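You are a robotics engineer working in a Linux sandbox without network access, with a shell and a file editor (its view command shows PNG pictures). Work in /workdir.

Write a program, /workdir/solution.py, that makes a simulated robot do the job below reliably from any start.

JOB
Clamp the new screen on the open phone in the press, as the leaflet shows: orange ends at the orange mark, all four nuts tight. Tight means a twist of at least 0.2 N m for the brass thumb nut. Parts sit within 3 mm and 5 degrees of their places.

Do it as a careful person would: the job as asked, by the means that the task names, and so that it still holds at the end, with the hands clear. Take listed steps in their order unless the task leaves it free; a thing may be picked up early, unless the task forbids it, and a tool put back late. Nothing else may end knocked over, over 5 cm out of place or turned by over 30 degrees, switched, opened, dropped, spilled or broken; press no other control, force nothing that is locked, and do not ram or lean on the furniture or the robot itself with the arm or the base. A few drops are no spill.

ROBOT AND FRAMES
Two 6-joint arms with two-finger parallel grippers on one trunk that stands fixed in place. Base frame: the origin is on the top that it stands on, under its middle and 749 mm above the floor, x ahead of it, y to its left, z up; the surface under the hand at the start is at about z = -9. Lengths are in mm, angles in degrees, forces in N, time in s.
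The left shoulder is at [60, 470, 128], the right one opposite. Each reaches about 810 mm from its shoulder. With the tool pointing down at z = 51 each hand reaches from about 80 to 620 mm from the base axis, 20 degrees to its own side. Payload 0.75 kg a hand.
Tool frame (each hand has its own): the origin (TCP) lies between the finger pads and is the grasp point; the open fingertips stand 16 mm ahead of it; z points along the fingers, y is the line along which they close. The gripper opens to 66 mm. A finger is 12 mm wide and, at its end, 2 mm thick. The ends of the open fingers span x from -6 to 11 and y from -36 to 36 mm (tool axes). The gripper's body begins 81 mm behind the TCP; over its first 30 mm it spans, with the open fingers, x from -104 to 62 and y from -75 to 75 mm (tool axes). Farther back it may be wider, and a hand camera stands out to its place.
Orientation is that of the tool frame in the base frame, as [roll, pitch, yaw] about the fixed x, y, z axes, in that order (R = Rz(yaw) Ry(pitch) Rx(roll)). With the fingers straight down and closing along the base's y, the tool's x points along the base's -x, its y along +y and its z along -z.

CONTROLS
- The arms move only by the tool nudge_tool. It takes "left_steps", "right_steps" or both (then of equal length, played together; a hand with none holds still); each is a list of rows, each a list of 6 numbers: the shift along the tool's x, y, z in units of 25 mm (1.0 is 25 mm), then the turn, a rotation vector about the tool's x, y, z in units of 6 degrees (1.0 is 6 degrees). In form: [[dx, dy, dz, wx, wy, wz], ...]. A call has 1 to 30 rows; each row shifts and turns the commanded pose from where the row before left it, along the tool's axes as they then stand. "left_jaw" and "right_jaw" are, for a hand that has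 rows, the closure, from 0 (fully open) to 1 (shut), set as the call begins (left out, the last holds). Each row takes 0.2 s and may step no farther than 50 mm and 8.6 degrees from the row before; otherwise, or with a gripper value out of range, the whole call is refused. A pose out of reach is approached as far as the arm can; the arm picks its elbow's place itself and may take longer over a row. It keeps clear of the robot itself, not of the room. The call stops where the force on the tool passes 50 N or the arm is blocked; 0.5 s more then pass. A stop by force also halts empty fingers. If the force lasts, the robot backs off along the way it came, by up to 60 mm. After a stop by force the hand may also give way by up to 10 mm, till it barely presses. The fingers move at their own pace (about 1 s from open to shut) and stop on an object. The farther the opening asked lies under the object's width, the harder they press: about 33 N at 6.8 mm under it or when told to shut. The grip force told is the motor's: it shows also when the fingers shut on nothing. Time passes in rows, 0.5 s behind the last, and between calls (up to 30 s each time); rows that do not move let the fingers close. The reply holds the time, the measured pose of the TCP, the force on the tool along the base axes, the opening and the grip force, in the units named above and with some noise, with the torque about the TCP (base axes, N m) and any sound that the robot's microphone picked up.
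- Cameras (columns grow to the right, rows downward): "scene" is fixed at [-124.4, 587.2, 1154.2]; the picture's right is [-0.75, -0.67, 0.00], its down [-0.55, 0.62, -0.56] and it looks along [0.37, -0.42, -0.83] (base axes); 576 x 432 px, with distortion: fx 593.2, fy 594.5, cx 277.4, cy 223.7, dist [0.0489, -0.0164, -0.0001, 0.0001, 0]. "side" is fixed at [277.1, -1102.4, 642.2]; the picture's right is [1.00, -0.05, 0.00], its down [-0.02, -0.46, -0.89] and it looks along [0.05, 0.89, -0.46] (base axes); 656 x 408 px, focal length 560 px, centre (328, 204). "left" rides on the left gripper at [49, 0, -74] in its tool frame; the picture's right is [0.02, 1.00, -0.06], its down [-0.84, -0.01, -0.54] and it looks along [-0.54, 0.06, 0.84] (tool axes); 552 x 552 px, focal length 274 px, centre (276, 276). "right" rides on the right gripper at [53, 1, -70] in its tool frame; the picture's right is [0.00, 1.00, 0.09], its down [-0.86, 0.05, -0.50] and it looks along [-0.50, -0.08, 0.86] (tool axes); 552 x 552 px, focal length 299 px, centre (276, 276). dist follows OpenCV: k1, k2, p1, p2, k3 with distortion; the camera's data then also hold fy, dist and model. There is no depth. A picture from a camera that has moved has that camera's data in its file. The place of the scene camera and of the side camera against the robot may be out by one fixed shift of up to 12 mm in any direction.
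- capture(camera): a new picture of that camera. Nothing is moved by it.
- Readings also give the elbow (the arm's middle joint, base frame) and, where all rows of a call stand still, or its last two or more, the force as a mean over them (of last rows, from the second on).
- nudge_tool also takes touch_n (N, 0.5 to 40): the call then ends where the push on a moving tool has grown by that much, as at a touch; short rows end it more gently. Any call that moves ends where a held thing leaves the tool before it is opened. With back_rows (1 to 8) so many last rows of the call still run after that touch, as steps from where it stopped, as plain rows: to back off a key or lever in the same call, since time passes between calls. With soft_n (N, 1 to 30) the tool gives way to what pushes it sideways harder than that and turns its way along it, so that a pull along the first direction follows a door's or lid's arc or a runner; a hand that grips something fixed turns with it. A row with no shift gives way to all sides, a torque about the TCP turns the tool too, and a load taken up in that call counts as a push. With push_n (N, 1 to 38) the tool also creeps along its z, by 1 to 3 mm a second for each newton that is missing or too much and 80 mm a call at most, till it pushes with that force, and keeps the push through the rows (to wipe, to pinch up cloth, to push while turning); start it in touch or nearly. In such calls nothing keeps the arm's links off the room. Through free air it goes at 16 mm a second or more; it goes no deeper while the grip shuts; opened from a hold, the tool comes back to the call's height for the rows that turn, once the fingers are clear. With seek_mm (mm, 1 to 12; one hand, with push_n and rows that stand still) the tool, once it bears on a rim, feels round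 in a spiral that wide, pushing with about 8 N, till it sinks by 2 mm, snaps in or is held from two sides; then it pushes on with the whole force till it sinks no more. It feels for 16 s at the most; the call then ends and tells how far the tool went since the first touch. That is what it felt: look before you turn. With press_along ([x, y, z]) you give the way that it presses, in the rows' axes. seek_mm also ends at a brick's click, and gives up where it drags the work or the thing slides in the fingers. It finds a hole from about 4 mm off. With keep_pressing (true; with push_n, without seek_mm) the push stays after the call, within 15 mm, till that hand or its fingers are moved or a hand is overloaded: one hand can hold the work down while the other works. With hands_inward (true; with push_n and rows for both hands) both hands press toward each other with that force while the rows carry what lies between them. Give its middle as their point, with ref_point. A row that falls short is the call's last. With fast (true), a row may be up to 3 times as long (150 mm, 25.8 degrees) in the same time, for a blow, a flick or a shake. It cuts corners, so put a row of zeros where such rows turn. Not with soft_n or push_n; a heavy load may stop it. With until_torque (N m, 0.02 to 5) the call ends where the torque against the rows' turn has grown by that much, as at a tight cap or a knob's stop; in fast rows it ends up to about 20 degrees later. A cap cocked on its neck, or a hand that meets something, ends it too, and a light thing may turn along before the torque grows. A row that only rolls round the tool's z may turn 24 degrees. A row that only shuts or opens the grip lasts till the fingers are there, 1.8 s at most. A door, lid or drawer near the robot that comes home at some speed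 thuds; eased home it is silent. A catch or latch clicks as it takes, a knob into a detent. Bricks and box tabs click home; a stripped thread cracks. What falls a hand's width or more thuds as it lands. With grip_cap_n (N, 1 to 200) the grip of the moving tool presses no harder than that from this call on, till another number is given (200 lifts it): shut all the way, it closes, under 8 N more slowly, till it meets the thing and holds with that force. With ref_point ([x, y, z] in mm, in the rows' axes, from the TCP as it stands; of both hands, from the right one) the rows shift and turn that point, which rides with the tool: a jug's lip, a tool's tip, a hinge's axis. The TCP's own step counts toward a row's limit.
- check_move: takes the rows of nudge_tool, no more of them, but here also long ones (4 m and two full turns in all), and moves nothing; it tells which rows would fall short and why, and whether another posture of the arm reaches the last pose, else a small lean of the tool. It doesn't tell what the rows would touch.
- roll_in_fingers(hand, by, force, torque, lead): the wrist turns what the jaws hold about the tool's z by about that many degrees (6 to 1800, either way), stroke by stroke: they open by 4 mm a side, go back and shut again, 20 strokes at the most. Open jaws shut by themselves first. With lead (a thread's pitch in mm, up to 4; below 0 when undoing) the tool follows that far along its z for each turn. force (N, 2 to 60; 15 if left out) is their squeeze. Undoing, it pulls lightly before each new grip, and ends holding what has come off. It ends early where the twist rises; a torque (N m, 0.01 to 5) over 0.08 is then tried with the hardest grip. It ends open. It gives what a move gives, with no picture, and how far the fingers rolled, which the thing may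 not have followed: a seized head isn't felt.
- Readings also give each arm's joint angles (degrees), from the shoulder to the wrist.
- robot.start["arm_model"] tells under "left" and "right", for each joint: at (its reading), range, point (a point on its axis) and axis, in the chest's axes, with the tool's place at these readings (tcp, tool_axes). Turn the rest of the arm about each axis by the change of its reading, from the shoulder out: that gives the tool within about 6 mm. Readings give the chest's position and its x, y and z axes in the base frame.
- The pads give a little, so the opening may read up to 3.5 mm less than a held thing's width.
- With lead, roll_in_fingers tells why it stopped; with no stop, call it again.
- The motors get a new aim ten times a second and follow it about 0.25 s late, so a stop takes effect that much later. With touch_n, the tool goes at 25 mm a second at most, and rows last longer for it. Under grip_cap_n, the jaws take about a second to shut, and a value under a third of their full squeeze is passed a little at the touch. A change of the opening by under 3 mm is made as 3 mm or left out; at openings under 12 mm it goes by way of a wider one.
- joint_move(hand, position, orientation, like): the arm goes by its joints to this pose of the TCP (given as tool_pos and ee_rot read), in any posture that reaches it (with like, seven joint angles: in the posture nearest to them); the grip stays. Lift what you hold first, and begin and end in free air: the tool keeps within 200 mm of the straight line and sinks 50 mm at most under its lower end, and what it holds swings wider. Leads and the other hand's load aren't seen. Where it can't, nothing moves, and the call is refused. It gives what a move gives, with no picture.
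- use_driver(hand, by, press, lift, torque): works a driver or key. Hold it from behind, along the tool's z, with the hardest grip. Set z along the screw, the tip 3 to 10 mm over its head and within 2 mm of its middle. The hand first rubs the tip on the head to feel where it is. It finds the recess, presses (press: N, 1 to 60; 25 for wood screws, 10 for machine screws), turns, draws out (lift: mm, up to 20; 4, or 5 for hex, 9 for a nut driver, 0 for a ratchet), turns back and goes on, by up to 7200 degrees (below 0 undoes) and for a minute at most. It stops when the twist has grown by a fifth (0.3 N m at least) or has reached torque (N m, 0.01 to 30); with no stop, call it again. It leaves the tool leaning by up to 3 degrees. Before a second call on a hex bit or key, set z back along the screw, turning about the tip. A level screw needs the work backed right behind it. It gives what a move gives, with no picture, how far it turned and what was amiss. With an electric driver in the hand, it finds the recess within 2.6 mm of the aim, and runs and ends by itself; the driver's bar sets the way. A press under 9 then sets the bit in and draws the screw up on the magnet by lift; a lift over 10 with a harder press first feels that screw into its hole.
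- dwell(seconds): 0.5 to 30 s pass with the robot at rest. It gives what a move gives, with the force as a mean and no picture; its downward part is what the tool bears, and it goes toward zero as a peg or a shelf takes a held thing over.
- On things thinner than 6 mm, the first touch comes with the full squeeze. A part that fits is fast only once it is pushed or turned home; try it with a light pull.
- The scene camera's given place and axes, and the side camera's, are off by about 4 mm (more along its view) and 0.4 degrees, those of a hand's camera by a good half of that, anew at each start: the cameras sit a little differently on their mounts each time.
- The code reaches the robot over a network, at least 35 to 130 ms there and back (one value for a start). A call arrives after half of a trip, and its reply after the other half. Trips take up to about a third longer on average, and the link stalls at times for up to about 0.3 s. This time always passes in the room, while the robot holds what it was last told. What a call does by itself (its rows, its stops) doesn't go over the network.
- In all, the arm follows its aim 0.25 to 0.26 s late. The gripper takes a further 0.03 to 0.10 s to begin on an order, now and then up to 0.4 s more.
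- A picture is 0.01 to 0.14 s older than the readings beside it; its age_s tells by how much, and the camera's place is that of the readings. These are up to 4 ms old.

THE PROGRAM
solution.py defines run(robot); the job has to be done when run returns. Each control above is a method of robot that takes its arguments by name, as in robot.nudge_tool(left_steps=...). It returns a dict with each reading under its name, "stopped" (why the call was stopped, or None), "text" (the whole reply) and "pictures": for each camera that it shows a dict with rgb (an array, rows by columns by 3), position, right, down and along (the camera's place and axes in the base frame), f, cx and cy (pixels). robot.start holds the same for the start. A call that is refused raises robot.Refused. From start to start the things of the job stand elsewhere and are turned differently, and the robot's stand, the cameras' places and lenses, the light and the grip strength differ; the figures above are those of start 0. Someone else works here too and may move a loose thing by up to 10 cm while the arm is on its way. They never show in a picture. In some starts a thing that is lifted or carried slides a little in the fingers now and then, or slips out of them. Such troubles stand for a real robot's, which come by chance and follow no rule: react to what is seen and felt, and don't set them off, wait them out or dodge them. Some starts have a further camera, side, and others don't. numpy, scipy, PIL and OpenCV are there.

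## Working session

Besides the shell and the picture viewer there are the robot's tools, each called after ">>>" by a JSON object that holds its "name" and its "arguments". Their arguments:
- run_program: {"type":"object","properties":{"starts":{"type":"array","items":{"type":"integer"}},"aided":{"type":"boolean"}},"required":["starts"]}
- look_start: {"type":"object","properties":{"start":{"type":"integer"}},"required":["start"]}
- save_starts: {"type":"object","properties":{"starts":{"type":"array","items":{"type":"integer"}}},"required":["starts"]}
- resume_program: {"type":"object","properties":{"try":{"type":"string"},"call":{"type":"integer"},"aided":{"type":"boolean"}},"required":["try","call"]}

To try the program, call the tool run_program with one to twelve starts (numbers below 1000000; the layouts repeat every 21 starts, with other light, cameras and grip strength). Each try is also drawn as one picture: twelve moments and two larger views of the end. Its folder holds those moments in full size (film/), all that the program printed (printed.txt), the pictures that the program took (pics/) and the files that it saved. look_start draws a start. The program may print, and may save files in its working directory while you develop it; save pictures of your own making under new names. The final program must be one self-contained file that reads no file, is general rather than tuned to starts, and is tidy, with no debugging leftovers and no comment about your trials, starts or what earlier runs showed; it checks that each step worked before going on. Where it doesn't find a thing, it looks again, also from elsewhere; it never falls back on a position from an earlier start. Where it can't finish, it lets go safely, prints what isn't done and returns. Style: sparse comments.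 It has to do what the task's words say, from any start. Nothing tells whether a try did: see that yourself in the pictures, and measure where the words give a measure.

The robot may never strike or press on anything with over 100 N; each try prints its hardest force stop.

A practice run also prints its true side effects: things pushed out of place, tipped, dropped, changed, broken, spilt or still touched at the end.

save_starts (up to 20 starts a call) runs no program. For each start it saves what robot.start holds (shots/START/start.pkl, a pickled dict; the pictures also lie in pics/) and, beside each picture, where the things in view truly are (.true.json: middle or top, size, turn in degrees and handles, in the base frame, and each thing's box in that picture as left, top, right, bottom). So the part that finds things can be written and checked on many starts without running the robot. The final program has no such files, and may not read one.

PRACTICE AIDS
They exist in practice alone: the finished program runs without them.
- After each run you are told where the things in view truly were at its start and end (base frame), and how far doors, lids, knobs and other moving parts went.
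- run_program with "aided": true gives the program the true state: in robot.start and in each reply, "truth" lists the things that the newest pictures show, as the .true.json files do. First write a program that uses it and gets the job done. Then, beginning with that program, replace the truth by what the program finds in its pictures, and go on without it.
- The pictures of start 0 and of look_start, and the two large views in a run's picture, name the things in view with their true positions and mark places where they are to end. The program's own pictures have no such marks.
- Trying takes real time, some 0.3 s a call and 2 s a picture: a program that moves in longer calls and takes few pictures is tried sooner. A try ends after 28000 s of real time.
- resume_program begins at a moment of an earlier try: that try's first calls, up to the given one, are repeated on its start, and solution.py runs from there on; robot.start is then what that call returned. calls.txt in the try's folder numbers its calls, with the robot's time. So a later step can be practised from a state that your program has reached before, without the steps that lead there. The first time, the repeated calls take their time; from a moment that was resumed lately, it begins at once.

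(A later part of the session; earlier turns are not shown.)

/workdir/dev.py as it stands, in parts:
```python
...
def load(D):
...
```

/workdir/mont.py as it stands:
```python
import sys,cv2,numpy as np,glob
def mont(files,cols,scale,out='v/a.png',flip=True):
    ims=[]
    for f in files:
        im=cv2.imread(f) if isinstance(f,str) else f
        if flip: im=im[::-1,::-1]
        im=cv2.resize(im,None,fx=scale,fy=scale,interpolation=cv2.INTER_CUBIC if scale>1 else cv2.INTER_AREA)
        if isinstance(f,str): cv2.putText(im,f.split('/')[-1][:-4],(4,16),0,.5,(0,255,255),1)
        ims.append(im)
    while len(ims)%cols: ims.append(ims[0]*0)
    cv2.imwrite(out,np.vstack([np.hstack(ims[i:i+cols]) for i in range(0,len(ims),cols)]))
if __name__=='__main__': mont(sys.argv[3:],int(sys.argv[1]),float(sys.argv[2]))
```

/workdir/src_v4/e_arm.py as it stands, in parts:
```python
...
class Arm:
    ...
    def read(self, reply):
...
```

View /workdir/v/a.png

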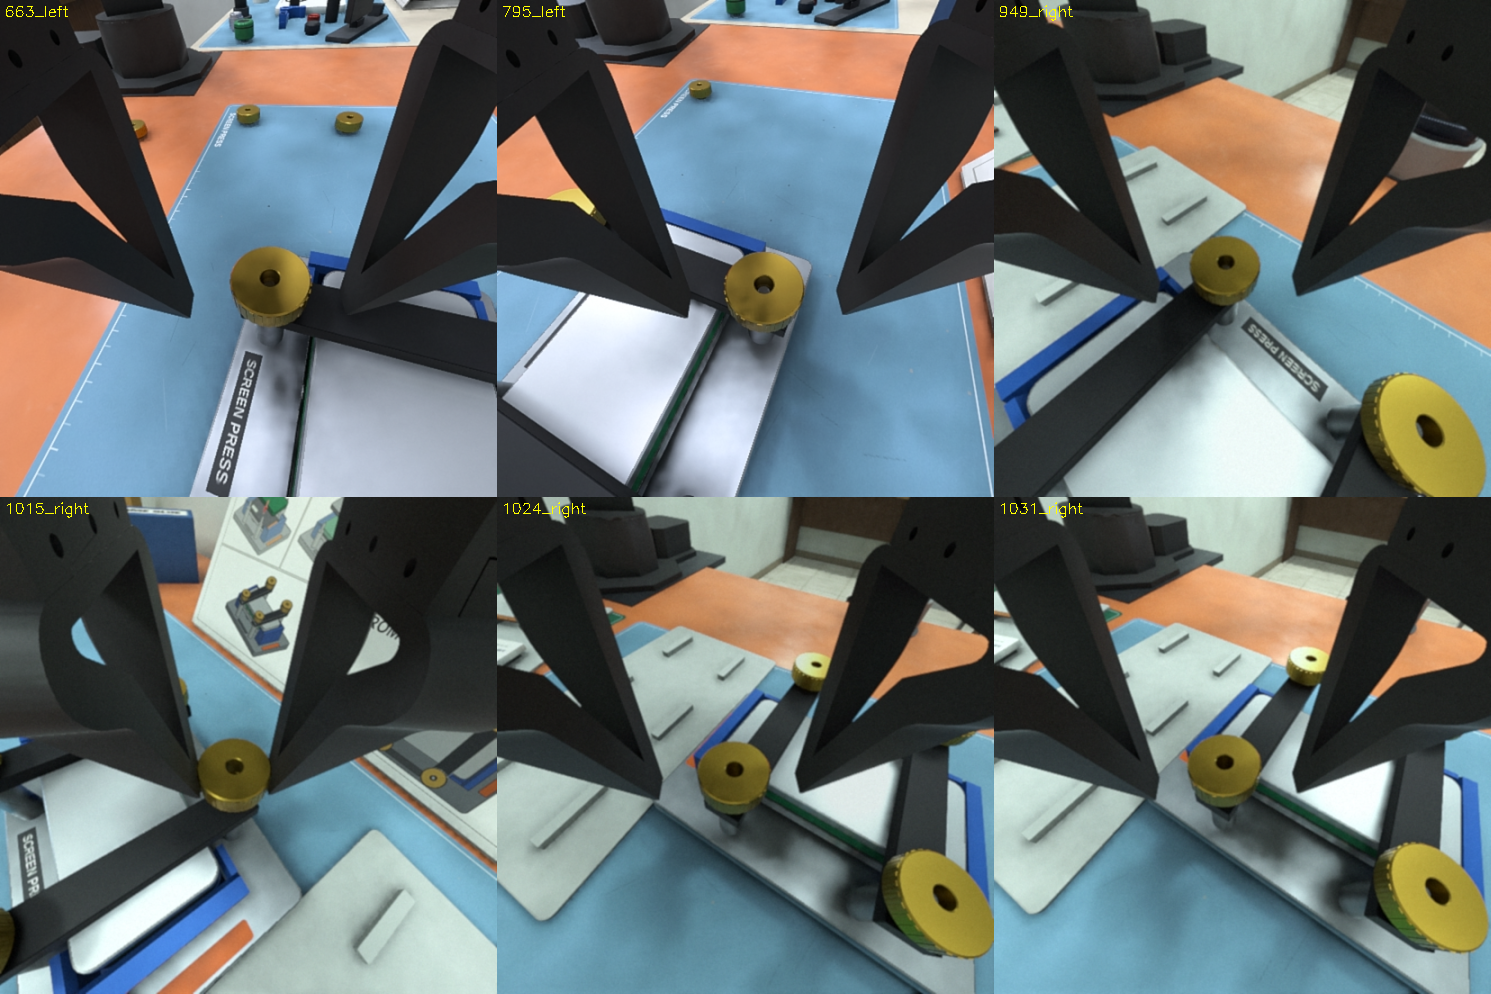

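View /workdir/runs/043_start326/film.png

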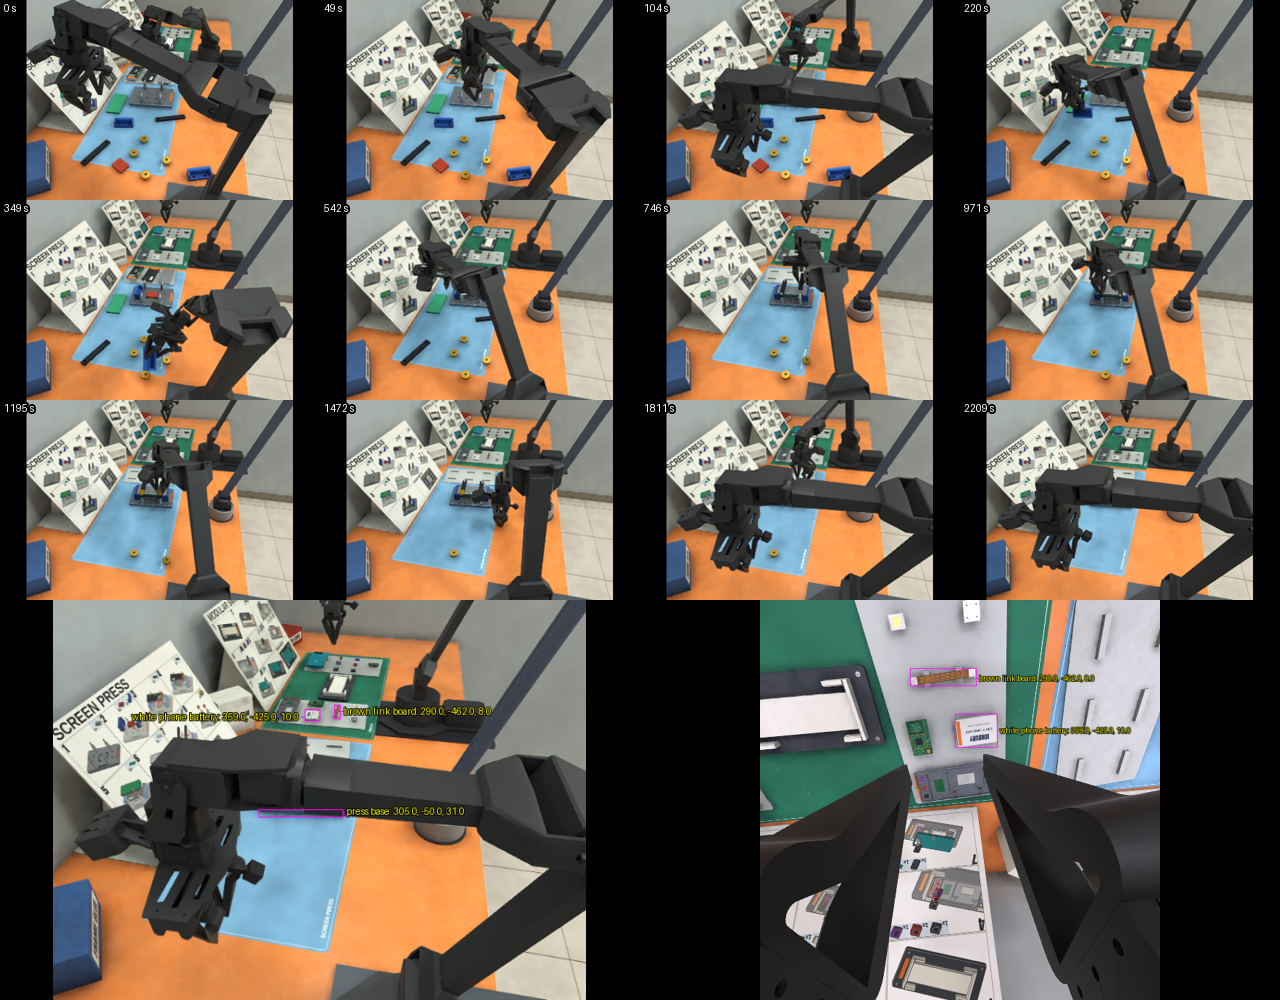

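>>> {"name": "run_program", "arguments": {"starts": [330,331,332,333,334,335,336,337,338,339,340]}}

```text
start 330: the program ran to its end; ended at 1422 s after 953 calls; force stops 0; side effects: none; picture: runs/044_start330/film.png
truly, at the start (base frame, mm): press base middle [356.0, 126.0, 28.0], turned -115.0 degrees; blue end nest middle [546.0, 381.0, 10.0], turned 109.0 degrees; blue end nest middle [197.0, 165.0, 10.0], turned 73.0 degrees; red bed block middle [296.0, 300.0, -1.0], turned 88.0 degrees; open phone body middle [203.0, -111.0, 10.0], turned 107.0 degrees; new screen middle [292.0, -95.0, 8.0], turned 95.0 degrees; green rubber pad middle [479.0, 71.0, -1.0], turned -98.0 degrees; pressure plate middle [386.0, -83.0, 10.0], turned -86.0 degrees; black cross bar middle [382.0, 458.0, 0.0], turned -93.0 degrees; black cross bar middle [137.0, 280.0, 0.0], turned 8.0 degrees; brass thumb nut middle [231.0, 264.0, 2.0], turned -135.0 degrees; brass thumb nut middle [260.0, 427.0, 2.0], turned -154.0 degrees; brass thumb nut middle [510.0, 285.0, 2.0], turned 55.0 degrees; brass thumb nut middle [351.0, 352.0, 2.0], turned -9.0 degrees; ribbed rest middle [288.0, -93.0, 1.0], turned -83.0 degrees; silver shield can middle [187.0, -278.0, 8.0], turned -102.0 degrees
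truly, at the end (base frame, mm): press base middle [356.0, 126.0, 28.0], turned -115.0 degrees; blue end nest middle [383.0, 182.0, 24.0], turned 65.0 degrees; blue end nest middle [330.0, 71.0, 24.0], turned -116.0 degrees; red bed block middle [356.0, 127.0, 14.0], turned -115.0 degrees; open phone body middle [357.0, 126.0, 21.0], turned -116.0 degrees; new screen middle [357.0, 126.0, 26.0], turned -116.0 degrees; green rubber pad middle [357.0, 126.0, 32.0], turned 65.0 degrees; pressure plate middle [356.0, 126.0, 39.0], turned 65.0 degrees; black cross bar middle [339.0, 91.0, 47.0], turned -115.0 degrees; black cross bar middle [374.0, 162.0, 47.0], turned 65.0 degrees; brass thumb nut middle [417.0, 141.0, 59.0], turned -24.0 degrees; brass thumb nut middle [329.0, 183.0, 59.0], turned -25.0 degrees; brass thumb nut middle [295.0, 111.0, 59.0], turned -81.0 degrees; brass thumb nut middle [383.0, 70.0, 59.0], turned 138.0 degrees; green main board middle [291.0, -383.0, 8.0], turned -102.0 degrees; phone frame middle [378.0, -358.0, 11.0], turned -102.0 degrees

start 331: the program ran to its end; ended at 1472 s after 977 calls; force stops 0; side effects: none; picture: runs/044_start331/film.png
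truly, at the start (base frame, mm): press base middle [369.0, -11.0, 30.0], turned -86.0 degrees; blue end nest middle [226.0, 43.0, 12.0], turned 56.0 degrees; blue end nest middle [172.0, 233.0, 12.0], turned -131.0 degrees; red bed block middle [24.0, 207.0, 1.0], turned -98.0 degrees; open phone body middle [490.0, -263.0, 10.0], turned -83.0 degrees; new screen middle [403.0, -286.0, 8.0], turned 85.0 degrees; green rubber pad middle [483.0, -26.0, 1.0], turned -87.0 degrees; pressure plate middle [315.0, -299.0, 10.0], turned -84.0 degrees; black cross bar middle [406.0, 153.0, 1.0], turned 54.0 degrees; black cross bar middle [338.0, 432.0, 1.0], turned 147.0 degrees; brass thumb nut middle [260.0, 263.0, 4.0], turned -89.0 degrees; brass thumb nut middle [385.0, 235.0, 4.0], turned -80.0 degrees; brass thumb nut middle [225.0, 127.0, 4.0], turned 117.0 degrees; brass thumb nut middle [451.0, 239.0, 4.0], turned -43.0 degrees; frame glue carton middle [615.0, 465.0, 69.0], turned -111.0 degrees; small monitor middle [349.0, 687.0, 50.0], turned -129.0 degrees
truly, at the end (base frame, mm): press base middle [370.0, -11.0, 30.0], turned -86.0 degrees; blue end nest middle [374.0, -74.0, 26.0], turned -86.0 degrees; blue end nest middle [365.0, 51.0, 26.0], turned 94.0 degrees; red bed block middle [370.0, -10.0, 15.0], turned 94.0 degrees; open phone body middle [370.0, -12.0, 23.0], turned -86.0 degrees; new screen middle [370.0, -11.0, 28.0], turned -86.0 degrees; green rubber pad middle [369.0, -12.0, 34.0], turned -86.0 degrees; pressure plate middle [370.0, -12.0, 41.0], turned -86.0 degrees; black cross bar middle [367.0, 28.0, 50.0], turned 95.0 degrees; black cross bar middle [373.0, -50.0, 50.0], turned 94.0 degrees; brass thumb nut middle [317.0, 25.0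, 62.0], turned -143.0 degrees; brass thumb nut middle [416.0, 33.0, 62.0], turned -162.0 degrees; brass thumb nut middle [422.0, -47.0, 62.0], turned 153.0 degrees; brass thumb nut middle [323.0, -55.0, 62.0], turned -35.0 degrees; silver shield can middle [288.0, -440.0, 9.0], turned -86.0 degrees; brown link board middle [344.0, -478.0, 7.0], turned -86.0 degrees

start 332: the program ran to its end; ended at 1492 s after 961 calls; force stops 0; side effects: none; picture: runs/044_start332/film.png
truly, at the start (base frame, mm): press base middle [243.0, -20.0, 24.0], turned 179.0 degrees; blue end nest middle [380.0, 85.0, 7.0], turned -140.0 degrees; blue end nest middle [203.0, 167.0, 7.0], turned 127.0 degrees; red bed block middle [394.0, 224.0, -4.0], turned -51.0 degrees; open phone body middle [430.0, -220.0, 7.0], turned 91.0 degrees; new screen middle [343.0, -202.0, 4.0], turned 94.0 degrees; green rubber pad middle [469.0, 15.0, -4.0], turned -90.0 degrees; pressure plate middle [256.0, -212.0, 6.0], turned 92.0 degrees; black cross bar middle [464.0, 249.0, -4.0], turned 14.0 degrees; black cross bar middle [236.0, 320.0, -4.0], turned -87.0 degrees; brass thumb nut middle [281.0, 232.0, -1.0], turned -76.0 degrees; brass thumb nut middle [71.0, 155.0, -1.0], turned 160.0 degrees; brass thumb nut middle [373.0, 153.0, -1.0], turned -79.0 degrees; brass thumb nut middle [388.0, 360.0, -1.0], turned 74.0 degrees; frame glue carton middle [587.0, 462.0, 37.0], turned -105.0 degrees; ribbed rest middle [342.0, -204.0, -3.0], turned -87.0 degrees
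truly, at the end (base frame, mm): press base middle [243.0, -20.0, 24.0], turned 179.0 degrees; blue end nest middle [182.0, -19.0, 21.0], turned 179.0 degrees; blue end nest middle [304.0, -21.0, 21.0], turned -1.0 degrees; red bed block middle [243.0, -20.0, 10.0], turned -1.0 degrees; open phone body middle [244.0, -19.0, 18.0], turned 179.0 degrees; new screen middle [244.0, -19.0, 23.0], turned 179.0 degrees; green rubber pad middle [244.0, -20.0, 28.0], turned -1.0 degrees; pressure plate middle [243.0, -20.0, 35.0], turned 179.0 degrees; black cross bar middle [282.0, -21.0, 44.0], turned -1.0 degrees; black cross bar middle [204.0, -19.0, 44.0], turned -1.0 degrees; brass thumb nut middle [283.0, 27.0, 55.0], turned -133.0 degrees; brass thumb nut middle [204.0, -68.0, 55.0], turned -172.0 degrees; brass thumb nut middle [281.0, -69.0, 55.0], turned -82.0 degrees; brass thumb nut middle [205.0, 28.0, 55.0], turned -15.0 degrees; white sim reader middle [311.0, -508.0, 5.0], turned -92.0 degrees; silver shield can middle [313.0, -424.0, 5.0], turned -92.0 degrees

start 333: the program ran to its end; ended at 1978 s after 1279 calls; force stops 0; side effects: none; picture: runs/044_start333/film.png
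truly, at the start (base frame, mm): press base middle [377.0, -42.0, 32.0], turned -84.0 degrees; blue end nest middle [437.0, 163.0, 14.0], turned 124.0 degrees; blue end nest middle [443.0, 291.0, 14.0], turned 168.0 degrees; red bed block middle [203.0, 81.0, 3.0], turned -139.0 degrees; open phone body middle [476.0, -248.0, 14.0], turned -83.0 degrees; new screen middle [364.0, -255.0, 11.0], turned 97.0 degrees; green rubber pad middle [488.0, -1.0, 3.0], turned -84.0 degrees; pressure plate middle [283.0, -269.0, 13.0], turned 93.0 degrees; black cross bar middle [201.0, 361.0, 4.0], turned 96.0 degrees; black cross bar middle [174.0, -91.0, 4.0], turned -94.0 degrees; brass thumb nut middle [304.0, 99.0, 7.0], turned -44.0 degrees; brass thumb nut middle [117.0, 176.0, 7.0], turned 9.0 degrees; brass thumb nut middle [297.0, 173.0, 7.0], turned 156.0 degrees; brass thumb nut middle [391.0, 356.0, 7.0], turned -55.0 degrees; ribbed rest middle [368.0, -257.0, 5.0], turned -83.0 degrees; leaflet middle [644.0, -4.0, 135.0], turned -87.0 degrees
truly, at the end (base frame, mm): press base middle [366.0, -60.0, 32.0], turned -87.0 degrees; blue end nest middle [370.0, -122.0, 29.0], turned -87.0 degrees; blue end nest middle [363.0, 2.0, 29.0], turned 93.0 degrees; red bed block middle [367.0, -60.0, 18.0], turned 93.0 degrees; open phone body middle [367.0, -59.0, 26.0], turned -87.0 degrees; new screen middle [366.0, -59.0, 31.0], turned -87.0 degrees; green rubber pad middle [368.0, -60.0, 36.0], turned -87.0 degrees; pressure plate middle [367.0, -59.0, 43.0], turned 94.0 degrees; black cross bar middle [365.0, -20.0, 52.0], turned -87.0 degrees; black cross bar middle [368.0, -100.0, 52.0], turned -87.0 degrees; brass thumb nut middle [315.0, -23.0, 64.0],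 turned -6.0 degrees; brass thumb nut middle [413.0, -18.0, 64.0], turned -43.0 degrees; brass thumb nut middle [319.0, -102.0, 64.0], turned 75.0 degrees; brass thumb nut middle [417.0, -97.0, 64.0], turned 164.0 degrees; silver shield can middle [316.0, -440.0, 12.0], turned -92.0 degrees; white sim reader middle [314.0, -518.0, 12.0], turned -92.0 degrees

start 334: the program ran to its end; ended at 1315 s after 906 calls; force stops 0; side effects: none; picture: runs/044_start334/film.png
truly, at the start (base frame, mm): press base middle [263.0, 58.0, 26.0], turned -122.0 degrees; blue end nest middle [257.0, 409.0, 10.0], turned 43.0 degrees; blue end nest middle [406.0, 157.0, 10.0], turned -101.0 degrees; red bed block middle [420.0, 359.0, 0.0], turned 102.0 degrees; open phone body middle [166.0, -176.0, 11.0], turned -99.0 degrees; new screen middle [250.0, -191.0, 9.0], turned 59.0 degrees; green rubber pad middle [426.0, -22.0, 0.0], turned -90.0 degrees; pressure plate middle [342.0, -204.0, 10.0], turned 78.0 degrees; black cross bar middle [89.0, 333.0, 0.0], turned 122.0 degrees; black cross bar middle [303.0, 214.0, 0.0], turned 89.0 degrees; brass thumb nut middle [105.0, 213.0, 3.0], turned 172.0 degrees; brass thumb nut middle [263.0, 284.0, 3.0], turned 66.0 degrees; brass thumb nut middle [163.0, 220.0, 3.0], turned -23.0 degrees; brass thumb nut middle [311.0, 288.0, 3.0], turned 172.0 degrees; green main board middle [352.0, -479.0, 9.0], turned -72.0 degrees; phone frame middle [416.0, -412.0, 12.0], turned -72.0 degrees
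truly, at the end (base frame, mm): press base middle [263.0, 58.0, 26.0], turned -122.0 degrees; blue end nest middle [294.0, 107.0, 23.0], turned 58.0 degrees; blue end nest middle [232.0, 9.0, 23.0], turned -122.0 degrees; red bed block middle [264.0, 58.0, 13.0], turned -122.0 degrees; open phone body middle [264.0, 59.0, 21.0], turned -122.0 degrees; new screen middle [264.0, 58.0, 25.0], turned -122.0 degrees; green rubber pad middle [263.0, 59.0, 30.0], turned 58.0 degrees; pressure plate middle [264.0, 58.0, 37.0], turned 57.0 degrees; black cross bar middle [283.0, 88.0, 45.0], turned 58.0 degrees; black cross bar middle [244.0, 27.0, 45.0], turned 57.0 degrees; brass thumb nut middle [244.0, 114.0, 56.0], turned 81.0 degrees; brass thumb nut middle [204.0, 51.0, 56.0], turned -17.0 degrees; brass thumb nut middle [321.0, 65.0, 56.0], turned 163.0 degrees; brass thumb nut middle [282.0, 2.0, 56.0], turned 118.0 degrees; brown link board middle [272.0, -459.0, 8.0], turned -72.0 degrees; green main board middle [352.0, -479.0, 9.0], turned -72.0 degrees

start 335: the program ran to its end; ended at 1972 s after 1315 calls; force stops 0; side effects: none; picture: runs/044_start335/film.png
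truly, at the start (base frame, mm): press base middle [333.0, -24.0, 24.0], turned -87.0 degrees; blue end nest middle [498.0, 333.0, 6.0], turned 58.0 degrees; blue end nest middle [194.0, -9.0, 6.0], turned -149.0 degrees; red bed block middle [212.0, 263.0, -4.0], turned 26.0 degrees; open phone body middle [363.0, -225.0, 6.0], turned -72.0 degrees; new screen middle [264.0, -252.0, 4.0], turned 81.0 degrees; green rubber pad middle [466.0, -111.0, -4.0], turned -87.0 degrees; pressure plate middle [167.0, -285.0, 5.0], turned -63.0 degrees; black cross bar middle [444.0, 209.0, -4.0], turned 62.0 degrees; black cross bar middle [349.0, 306.0, -4.0], turned 48.0 degrees; brass thumb nut middle [223.0, 189.0, -1.0], turned 175.0 degrees; brass thumb nut middle [114.0, 361.0, -1.0], turned 25.0 degrees; brass thumb nut middle [322.0, 208.0, -1.0], turned 138.0 degrees; brass thumb nut middle [290.0, 253.0, -1.0], turned 135.0 degrees; ribbed rest middle [261.0, -253.0, -3.0], turned -73.0 degrees; leaflet middle [629.0, -25.0, 134.0], turned -88.0 degrees
truly, at the end (base frame, mm): press base middle [333.0, -24.0, 24.0], turned -87.0 degrees; blue end nest middle [330.0, 36.0, 21.0], turned 93.0 degrees; blue end nest middle [336.0, -84.0, 21.0], turned -87.0 degrees; red bed block middle [333.0, -24.0, 10.0], turned 93.0 degrees; open phone body middle [332.0, -24.0, 18.0], turned -87.0 degrees; new screen middle [333.0, -23.0, 22.0], turned -87.0 degrees; green rubber pad middle [332.0, -24.0, 28.0], turned -87.0 degrees; pressure plate middle [334.0, -23.0, 35.0], turned 93.0 degrees; black cross bar middle [336.0, -62.0, 43.0], turned 93.0 degrees; black cross bar middle [331.0, 15.0, 43.0], turned 93.0 degrees; brass thumb nut middle [288.0, -64.0, 55.0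], turned 83.0 degrees; brass thumb nut middle [382.0, -60.0, 55.0], turned 116.0 degrees; brass thumb nut middle [284.0, 12.0, 55.0], turned 147.0 degrees; brass thumb nut middle [379.0, 17.0, 55.0], turned 86.0 degrees; brown link board middle [315.0, -521.0, 3.0], turned -62.0 degrees; silver shield can middle [251.0, -512.0, 4.0], turned -62.0 degrees

start 336: the program ran to its end; ended at 1624 s after 1045 calls; force stops 0; side effects: none; picture: runs/044_start336/film.png
truly, at the start (base frame, mm): press base middle [345.0, -33.0, 23.0], turned -67.0 degrees; blue end nest middle [196.0, 8.0, 5.0], turned 150.0 degrees; blue end nest middle [338.0, 141.0, 5.0], turned -86.0 degrees; red bed block middle [477.0, 190.0, -5.0], turned -119.0 degrees; open phone body middle [267.0, -284.0, 5.0], turned -102.0 degrees; new screen middle [364.0, -268.0, 3.0], turned 102.0 degrees; green rubber pad middle [494.0, -65.0, -5.0], turned -88.0 degrees; pressure plate middle [447.0, -253.0, 5.0], turned -63.0 degrees; black cross bar middle [190.0, -86.0, -5.0], turned -125.0 degrees; black cross bar middle [441.0, 337.0, -5.0], turned 180.0 degrees; brass thumb nut middle [209.0, 168.0, -2.0], turned 140.0 degrees; brass thumb nut middle [116.0, 207.0, -2.0], turned 150.0 degrees; brass thumb nut middle [251.0, 194.0, -2.0], turned -6.0 degrees; brass thumb nut middle [406.0, 194.0, -2.0], turned -175.0 degrees; ribbed rest middle [360.0, -269.0, -4.0], turned -79.0 degrees; frame glue carton middle [578.0, 358.0, 27.0], turned -123.0 degrees
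truly, at the end (base frame, mm): press base middle [346.0, -32.0, 23.0], turned -67.0 degrees; blue end nest middle [369.0, -87.0, 19.0], turned -67.0 degrees; blue end nest middle [322.0, 22.0, 19.0], turned 113.0 degrees; red bed block middle [346.0, -32.0, 9.0], turned 113.0 degrees; open phone body middle [345.0, -33.0, 16.0], turned -67.0 degrees; new screen middle [345.0, -32.0, 21.0], turned -67.0 degrees; green rubber pad middle [345.0, -33.0, 26.0], turned 113.0 degrees; pressure plate middle [345.0, -32.0, 33.0], turned -67.0 degrees; black cross bar middle [361.0, -68.0, 42.0], turned 113.0 degrees; black cross bar middle [331.0, 3.0, 42.0], turned 113.0 degrees; brass thumb nut middle [404.0, -49.0, 53.0], turned 86.0 degrees; brass thumb nut middle [288.0, -16.0, 53.0], turned -115.0 degrees; brass thumb nut middle [318.0, -86.0, 53.0], turned 3.0 degrees; brass thumb nut middle [374.0, 21.0, 53.0], turned -151.0 degrees; silver shield can middle [275.0, -501.0, 4.0], turned -78.0 degrees; brown link board middle [333.0, -530.0, 3.0], turned -78.0 degrees

start 337: the program ran to its end; ended at 1818 s after 1228 calls; force stops 0; side effects: none; picture: runs/044_start337/film.png
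truly, at the start (base frame, mm): press base middle [293.0, 77.0, 25.0], turned 93.0 degrees; blue end nest middle [183.0, -7.0, 8.0], turned -144.0 degrees; blue end nest middle [28.0, 316.0, 8.0], turned -161.0 degrees; red bed block middle [122.0, 88.0, -2.0], turned -69.0 degrees; open phone body middle [259.0, -181.0, 9.0], turned -90.0 degrees; new screen middle [342.0, -173.0, 7.0], turned 106.0 degrees; green rubber pad middle [417.0, 55.0, -2.0], turned -73.0 degrees; pressure plate middle [441.0, -162.0, 9.0], turned 115.0 degrees; black cross bar middle [252.0, 252.0, -2.0], turned -70.0 degrees; black cross bar middle [266.0, 438.0, -2.0], turned 32.0 degrees; brass thumb nut middle [205.0, 290.0, 1.0], turned 82.0 degrees; brass thumb nut middle [89.0, 340.0, 1.0], turned 159.0 degrees; brass thumb nut middle [358.0, 288.0, 1.0], turned 173.0 degrees; brass thumb nut middle [175.0, 377.0, 1.0], turned -23.0 degrees; green main board middle [401.0, -454.0, 7.0], turned -67.0 degrees; brown link board middle [326.0, -439.0, 5.0], turned -67.0 degrees
truly, at the end (base frame, mm): press base middle [293.0, 77.0, 25.0], turned 92.0 degrees; blue end nest middle [296.0, 19.0, 22.0], turned -88.0 degrees; blue end nest middle [291.0, 135.0, 22.0], turned 92.0 degrees; red bed block middle [294.0, 77.0, 11.0], turned -88.0 degrees; open phone body middle [294.0, 78.0, 19.0], turned 92.0 degrees; new screen middle [294.0, 78.0, 23.0], turned 92.0 degrees; green rubber pad middle [294.0, 78.0, 29.0], turned 92.0 degrees; pressure plate middle [294.0, 77.0, 35.0], turned -88.0 degrees; black cross bar middle [292.0, 114.0, 43.0], turned -88.0 degrees; black cross bar middle [294.0, 41.0, 43.0], turned 92.0 degrees; brass thumb nut middle [337.0, 116.0, 54.0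], turned 50.0 degrees; brass thumb nut middle [249.0, 39.0, 54.0], turned -130.0 degrees; brass thumb nut middle [340.0, 42.0, 54.0], turned 44.0 degrees; brass thumb nut middle [246.0, 112.0, 54.0], turned -14.0 degrees; white sim reader middle [295.0, -494.0, 6.0], turned -67.0 degrees; brown link board middle [326.0, -439.0, 5.0], turned -67.0 degrees

start 338: the program ran to its end; ended at 1746 s after 1180 calls; force stops 0; side effects: none; picture: runs/044_start338/film.png
truly, at the start (base frame, mm): press base middle [293.0, -19.0, 30.0], turned -97.0 degrees; blue end nest middle [429.0, 95.0, 12.0], turned -42.0 degrees; blue end nest middle [135.0, 58.0, 12.0], turned -101.0 degrees; red bed block middle [167.0, -40.0, 1.0], turned 106.0 degrees; open phone body middle [395.0, -260.0, 11.0], turned -97.0 degrees; new screen middle [309.0, -224.0, 9.0], turned 70.0 degrees; green rubber pad middle [429.0, -25.0, 1.0], turned -86.0 degrees; pressure plate middle [223.0, -199.0, 11.0], turned 73.0 degrees; black cross bar middle [312.0, 171.0, 1.0], turned 77.0 degrees; black cross bar middle [225.0, 306.0, 1.0], turned 176.0 degrees; brass thumb nut middle [83.0, 165.0, 4.0], turned 9.0 degrees; brass thumb nut middle [164.0, 178.0, 4.0], turned 24.0 degrees; brass thumb nut middle [136.0, 126.0, 4.0], turned 137.0 degrees; brass thumb nut middle [334.0, 230.0, 4.0], turned 131.0 degrees; ribbed rest middle [308.0, -227.0, 2.0], turned -105.0 degrees; leaflet middle [588.0, -30.0, 135.0], turned -91.0 degrees
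truly, at the end (base frame, mm): press base middle [293.0, -19.0, 30.0], turned -97.0 degrees; blue end nest middle [301.0, 45.0, 27.0], turned 83.0 degrees; blue end nest middle [285.0, -82.0, 27.0], turned -97.0 degrees; red bed block middle [293.0, -20.0, 16.0], turned 83.0 degrees; open phone body middle [293.0, -18.0, 24.0], turned -97.0 degrees; new screen middle [294.0, -18.0, 29.0], turned -97.0 degrees; green rubber pad middle [293.0, -18.0, 34.0], turned 83.0 degrees; pressure plate middle [293.0, -19.0, 42.0], turned 83.0 degrees; black cross bar middle [298.0, 21.0, 51.0], turned 83.0 degrees; black cross bar middle [289.0, -60.0, 51.0], turned -97.0 degrees; brass thumb nut middle [238.0, -53.0, 63.0], turned -117.0 degrees; brass thumb nut middle [248.0, 27.0, 63.0], turned 134.0 degrees; brass thumb nut middle [338.0, -66.0, 63.0], turned 21.0 degrees; brass thumb nut middle [348.0, 15.0, 63.0], turned 142.0 degrees; brown link board middle [276.0, -447.0, 8.0], turned -97.0 degrees; green main board middle [341.0, -496.0, 9.0], turned -97.0 degrees

start 339: the program ran to its end; ended at 1539 s after 1009 calls; force stops 0; side effects: none; picture: runs/044_start339/film.png
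truly, at the start (base frame, mm): press base middle [343.0, 36.0, 26.0], turned -88.0 degrees; blue end nest middle [653.0, 293.0, 10.0], turned -77.0 degrees; blue end nest middle [356.0, 302.0, 10.0], turned -7.0 degrees; red bed block middle [444.0, 340.0, -1.0], turned 157.0 degrees; open phone body middle [272.0, -231.0, 10.0], turned 100.0 degrees; new screen middle [359.0, -204.0, 8.0], turned -92.0 degrees; green rubber pad middle [483.0, 20.0, -1.0], turned -91.0 degrees; pressure plate middle [441.0, -184.0, 10.0], turned 88.0 degrees; black cross bar middle [218.0, -27.0, 0.0], turned -8.0 degrees; black cross bar middle [234.0, 399.0, 0.0], turned 6.0 degrees; brass thumb nut middle [251.0, 200.0, 2.0], turned -85.0 degrees; brass thumb nut middle [199.0, 210.0, 2.0], turned -67.0 degrees; brass thumb nut middle [293.0, 267.0, 2.0], turned 82.0 degrees; brass thumb nut middle [452.0, 278.0, 2.0], turned -136.0 degrees; ribbed rest middle [357.0, -207.0, 1.0], turned -76.0 degrees; leaflet middle [639.0, 24.0, 132.0], turned -90.0 degrees
truly, at the end (base frame, mm): press base middle [343.0, 35.0, 26.0], turned -89.0 degrees; blue end nest middle [345.0, -22.0, 23.0], turned -89.0 degrees; blue end nest middle [342.0, 93.0, 23.0], turned 91.0 degrees; red bed block middle [343.0, 35.0, 13.0], turned -89.0 degrees; open phone body middle [344.0, 36.0, 20.0], turned -89.0 degrees; new screen middle [344.0, 36.0, 25.0], turned -89.0 degrees; green rubber pad middle [343.0, 36.0, 30.0], turned -89.0 degrees; pressure plate middle [343.0, 35.0, 37.0], turned -89.0 degrees; black cross bar middle [343.0, -1.0, 45.0], turned -89.0 degrees; black cross bar middle [343.0, 72.0, 45.0], turned -88.0 degrees; brass thumb nut middle [388.0, 73.0, 56.0], turned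 62.0 degrees; brass thumb nut middle [297.0, 71.0, 56.0], turned 54.0 degrees; brass thumb nut middle [390.0, -1.0, 56.0], turned -49.0 degrees; brass thumb nut middle [299.0, -3.0, 56.0], turned -48.0 degrees; green main board middle [336.0, -487.0, 8.0], turned -83.0 degrees; brown link board middle [265.0, -448.0, 7.0], turned -83.0 degrees

start 340: the program ran to its end; ended at 1691 s after 1166 calls; force stops 0; side effects: none; picture: runs/044_start340/film.png
truly, at the start (base frame, mm): press base middle [244.0, 12.0, 27.0], turned -77.0 degrees; blue end nest middle [492.0, 246.0, 11.0], turned -73.0 degrees; blue end nest middle [388.0, 412.0, 11.0], turned 5.0 degrees; red bed block middle [343.0, 130.0, 1.0], turned 38.0 degrees; open phone body middle [443.0, -220.0, 11.0], turned -64.0 degrees; new screen middle [348.0, -212.0, 9.0], turned 82.0 degrees; green rubber pad middle [488.0, 6.0, 1.0], turned -97.0 degrees; pressure plate middle [256.0, -210.0, 11.0], turned -75.0 degrees; black cross bar middle [397.0, -28.0, 2.0], turned -164.0 degrees; black cross bar middle [552.0, 322.0, 2.0], turned 122.0 degrees; brass thumb nut middle [280.0, 163.0, 4.0], turned -68.0 degrees; brass thumb nut middle [209.0, 219.0, 4.0], turned 27.0 degrees; brass thumb nut middle [355.0, 303.0, 4.0], turned 160.0 degrees; brass thumb nut middle [308.0, 331.0, 4.0], turned -17.0 degrees; ribbed rest middle [350.0, -213.0, 3.0], turned -91.0 degrees; leaflet middle [630.0, -18.0, 123.0], turned -96.0 degrees
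truly, at the end (base frame, mm): press base middle [244.0, 11.0, 27.0], turned -77.0 degrees; blue end nest middle [257.0, -43.0, 24.0], turned -77.0 degrees; blue end nest middle [231.0, 66.0, 24.0], turned 103.0 degrees; red bed block middle [244.0, 12.0, 14.0], turned -77.0 degrees; open phone body middle [244.0, 11.0, 21.0], turned -77.0 degrees; new screen middle [244.0, 12.0, 26.0], turned -77.0 degrees; green rubber pad middle [244.0, 11.0, 31.0], turned -77.0 degrees; pressure plate middle [245.0, 11.0, 38.0], turned -77.0 degrees; black cross bar middle [237.0, 46.0, 45.0], turned -77.0 degrees; black cross bar middle [252.0, -23.0, 45.0], turned -78.0 degrees; brass thumb nut middle [193.0, 36.0, 56.0], turned -94.0 degrees; brass thumb nut middle [295.0, -13.0, 56.0], turned 100.0 degrees; brass thumb nut middle [279.0, 56.0, 56.0], turned -123.0 degrees; brass thumb nut middle [209.0, -33.0, 56.0], turned -116.0 degrees; brown link board middle [287.0, -452.0, 10.0], turned -71.0 degrees; green main board middle [367.0, -469.0, 11.0], turned -71.0 degrees
```

```bash
cd /workdir && cat > hunts.py <<'E'
import sys,glob,json,numpy as np,os
# find triples of pictures looking at one point from three sides (the program's search for a lost part)
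for d in sorted(sum((glob.glob(a) for a in sys.argv[1:]),[])):
    fs=sorted(glob.glob(d+'/pics/*.json'),key=lambda f:int(os.path.basename(f).split('_')[0]))
    fs=[f for f in fs if 'left' in f or 'right' in f]
    J=[json.load(open(f)) for f in fs]
    yaw=[np.degrees(np.arctan2(j['right'][1],j['right'][0])) for j in J]
    w=lambda a:(a+180)%360-180
    out=[]
    for i in range(24,len(J)-2):
        a,b=w(yaw[i+1]-yaw[i]),w(yaw[i+2]-yaw[i+1])
        if 80<a<120 and 80<b<120 and all(J[k]['position'][2]>150 for k in (i,i+1,i+2)):
            out.append(os.path.basename(fs[i+1])[:-5])
    print(d,len(J),out,'| printed:',open(d+'/printed.txt').read().strip())
E
python3 hunts.py 'runs/043_*' 'runs/044_*'
```

```text
runs/043_start320 158 [] | printed: 
runs/043_start321 186 ['173_left', '474_right'] | printed: 
runs/043_start322 160 [] | printed: 
runs/043_start323 175 ['166_left', '365_left'] | printed: 
runs/043_start324 165 ['146_right', '150_right', '728_right'] | printed: 
runs/043_start325 179 [] | printed: 
runs/043_start326 214 ['215_left', '226_left', '537_left'] | printed: 
runs/043_start327 204 [] | printed: 
runs/043_start328 189 [] | printed: 
runs/043_start329 168 ['428_left', '431_left'] | printed: 
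runs/044_start330 159 [] | printed: 
runs/044_start331 170 [] | printed: 
runs/044_start332 167 ['164_left'] | printed: 
runs/044_start333 192 [] | printed: 
runs/044_start334 157 [] | printed: 
runs/044_start335 197 ['382_right', '386_right'] | printed: 
runs/044_start336 175 ['326_right'] | printed: 
runs/044_start337 188 ['119_left'] | printed: 
runs/044_start338 170 [] | printed: 
runs/044_start339 161 [] | printed: 
runs/044_start340 180 ['407_right', '500_right', '503_right'] | printed: 
```

```bash
cd /workdir && cat > hv.py <<'E'
import glob,os,sys,cv2
from mont import mont
def show(cases,out):
    files=[]
    for d,n in cases:
        fs=sorted(glob.glob(f'runs/{d}/pics/*.png'),key=lambda f:int(os.path.basename(f).split('_')[0]))
        i=[os.path.basename(f)[:-4] for f in fs].index(n)
        files+=[fs[i-4],fs[i-3],fs[i-2],fs[i-1],fs[i]]
    mont(files,5,0.6,out)
show([('044_start332','164_left'),('044_start335','382_right'),('044_start336','326_right'),('044_start337','119_left'),('044_start340','407_right'),('044_start340','500_right')],'v/a.png')
show([('043_start321','173_left'),('043_start321','474_right'),('043_start323','166_left'),('043_start323','365_left'),('043_start324','146_right')],'v/b.png')
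show([('043_start324','728_right'),('043_start326','215_left'),('043_start326','537_left'),('043_start329','428_left')],'v/c.png')
E
python3 hv.py; cmp solution.py runs/044_start340/solution.py && cmp solution.py runs/043_start320/solution.py && echo same; grep -n "#" solution.py | grep -v "# ----" | cut -c1-200
```

```text
same
328:SEATS = {  # in the leaflet's order; +x is the orange end of the base, the phone and the screen
347:PADS = pose([2, 0, 10.5])  # where the fingertips hold a part, in the tool frame
533:FRONT = 430.0  # the hand roams freely only this side of the leaflet
534:# degrees by which each joint trails its aim: sag under weight, friction, friction under weight
551:        self.errors = np.zeros(18)  # joint offsets, flex under weight, camera mount, shoulder
835:COLOURS = {  # hue, its spread, range of saturation, range of value
1129:        self.seat = None  # which seat it is in
1130:        self.failed = []  # grips that went wrong
1131:        self.missed = 0  # grips in a row that did not lift it
1329:SURVEY = {  # x, y, z, yaw, pitch
1334:BASE_VIEWS = [(0, 0, 230), (0, 25, 200), (80, 12, 210), (-80, 12, 210), (-150, 25, 200)]  # turn, lean, distance
1336:KIT_Y = (-345, 510)  # other kits lie beyond
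1337:TIGHT = 0.2  # N m
1357:        self.load = self.held = self.grasped = None  # the part in the hand; its pose there, now and at first
1640:    bearing = 3  # mm by which the hand bears down on a nut, to keep the press from turning along
1729:        give = 0.7 + 1.8 * (norm((start[:3, 3] - arm.chain.shoulder)[:2]) / 400) ** 2  # the arm is softer farther out
1902:            if len(hard) > 6 and min(hard[2:]) > 0.6 * max(hard):  # no slip, so the whole press may have turned along
```

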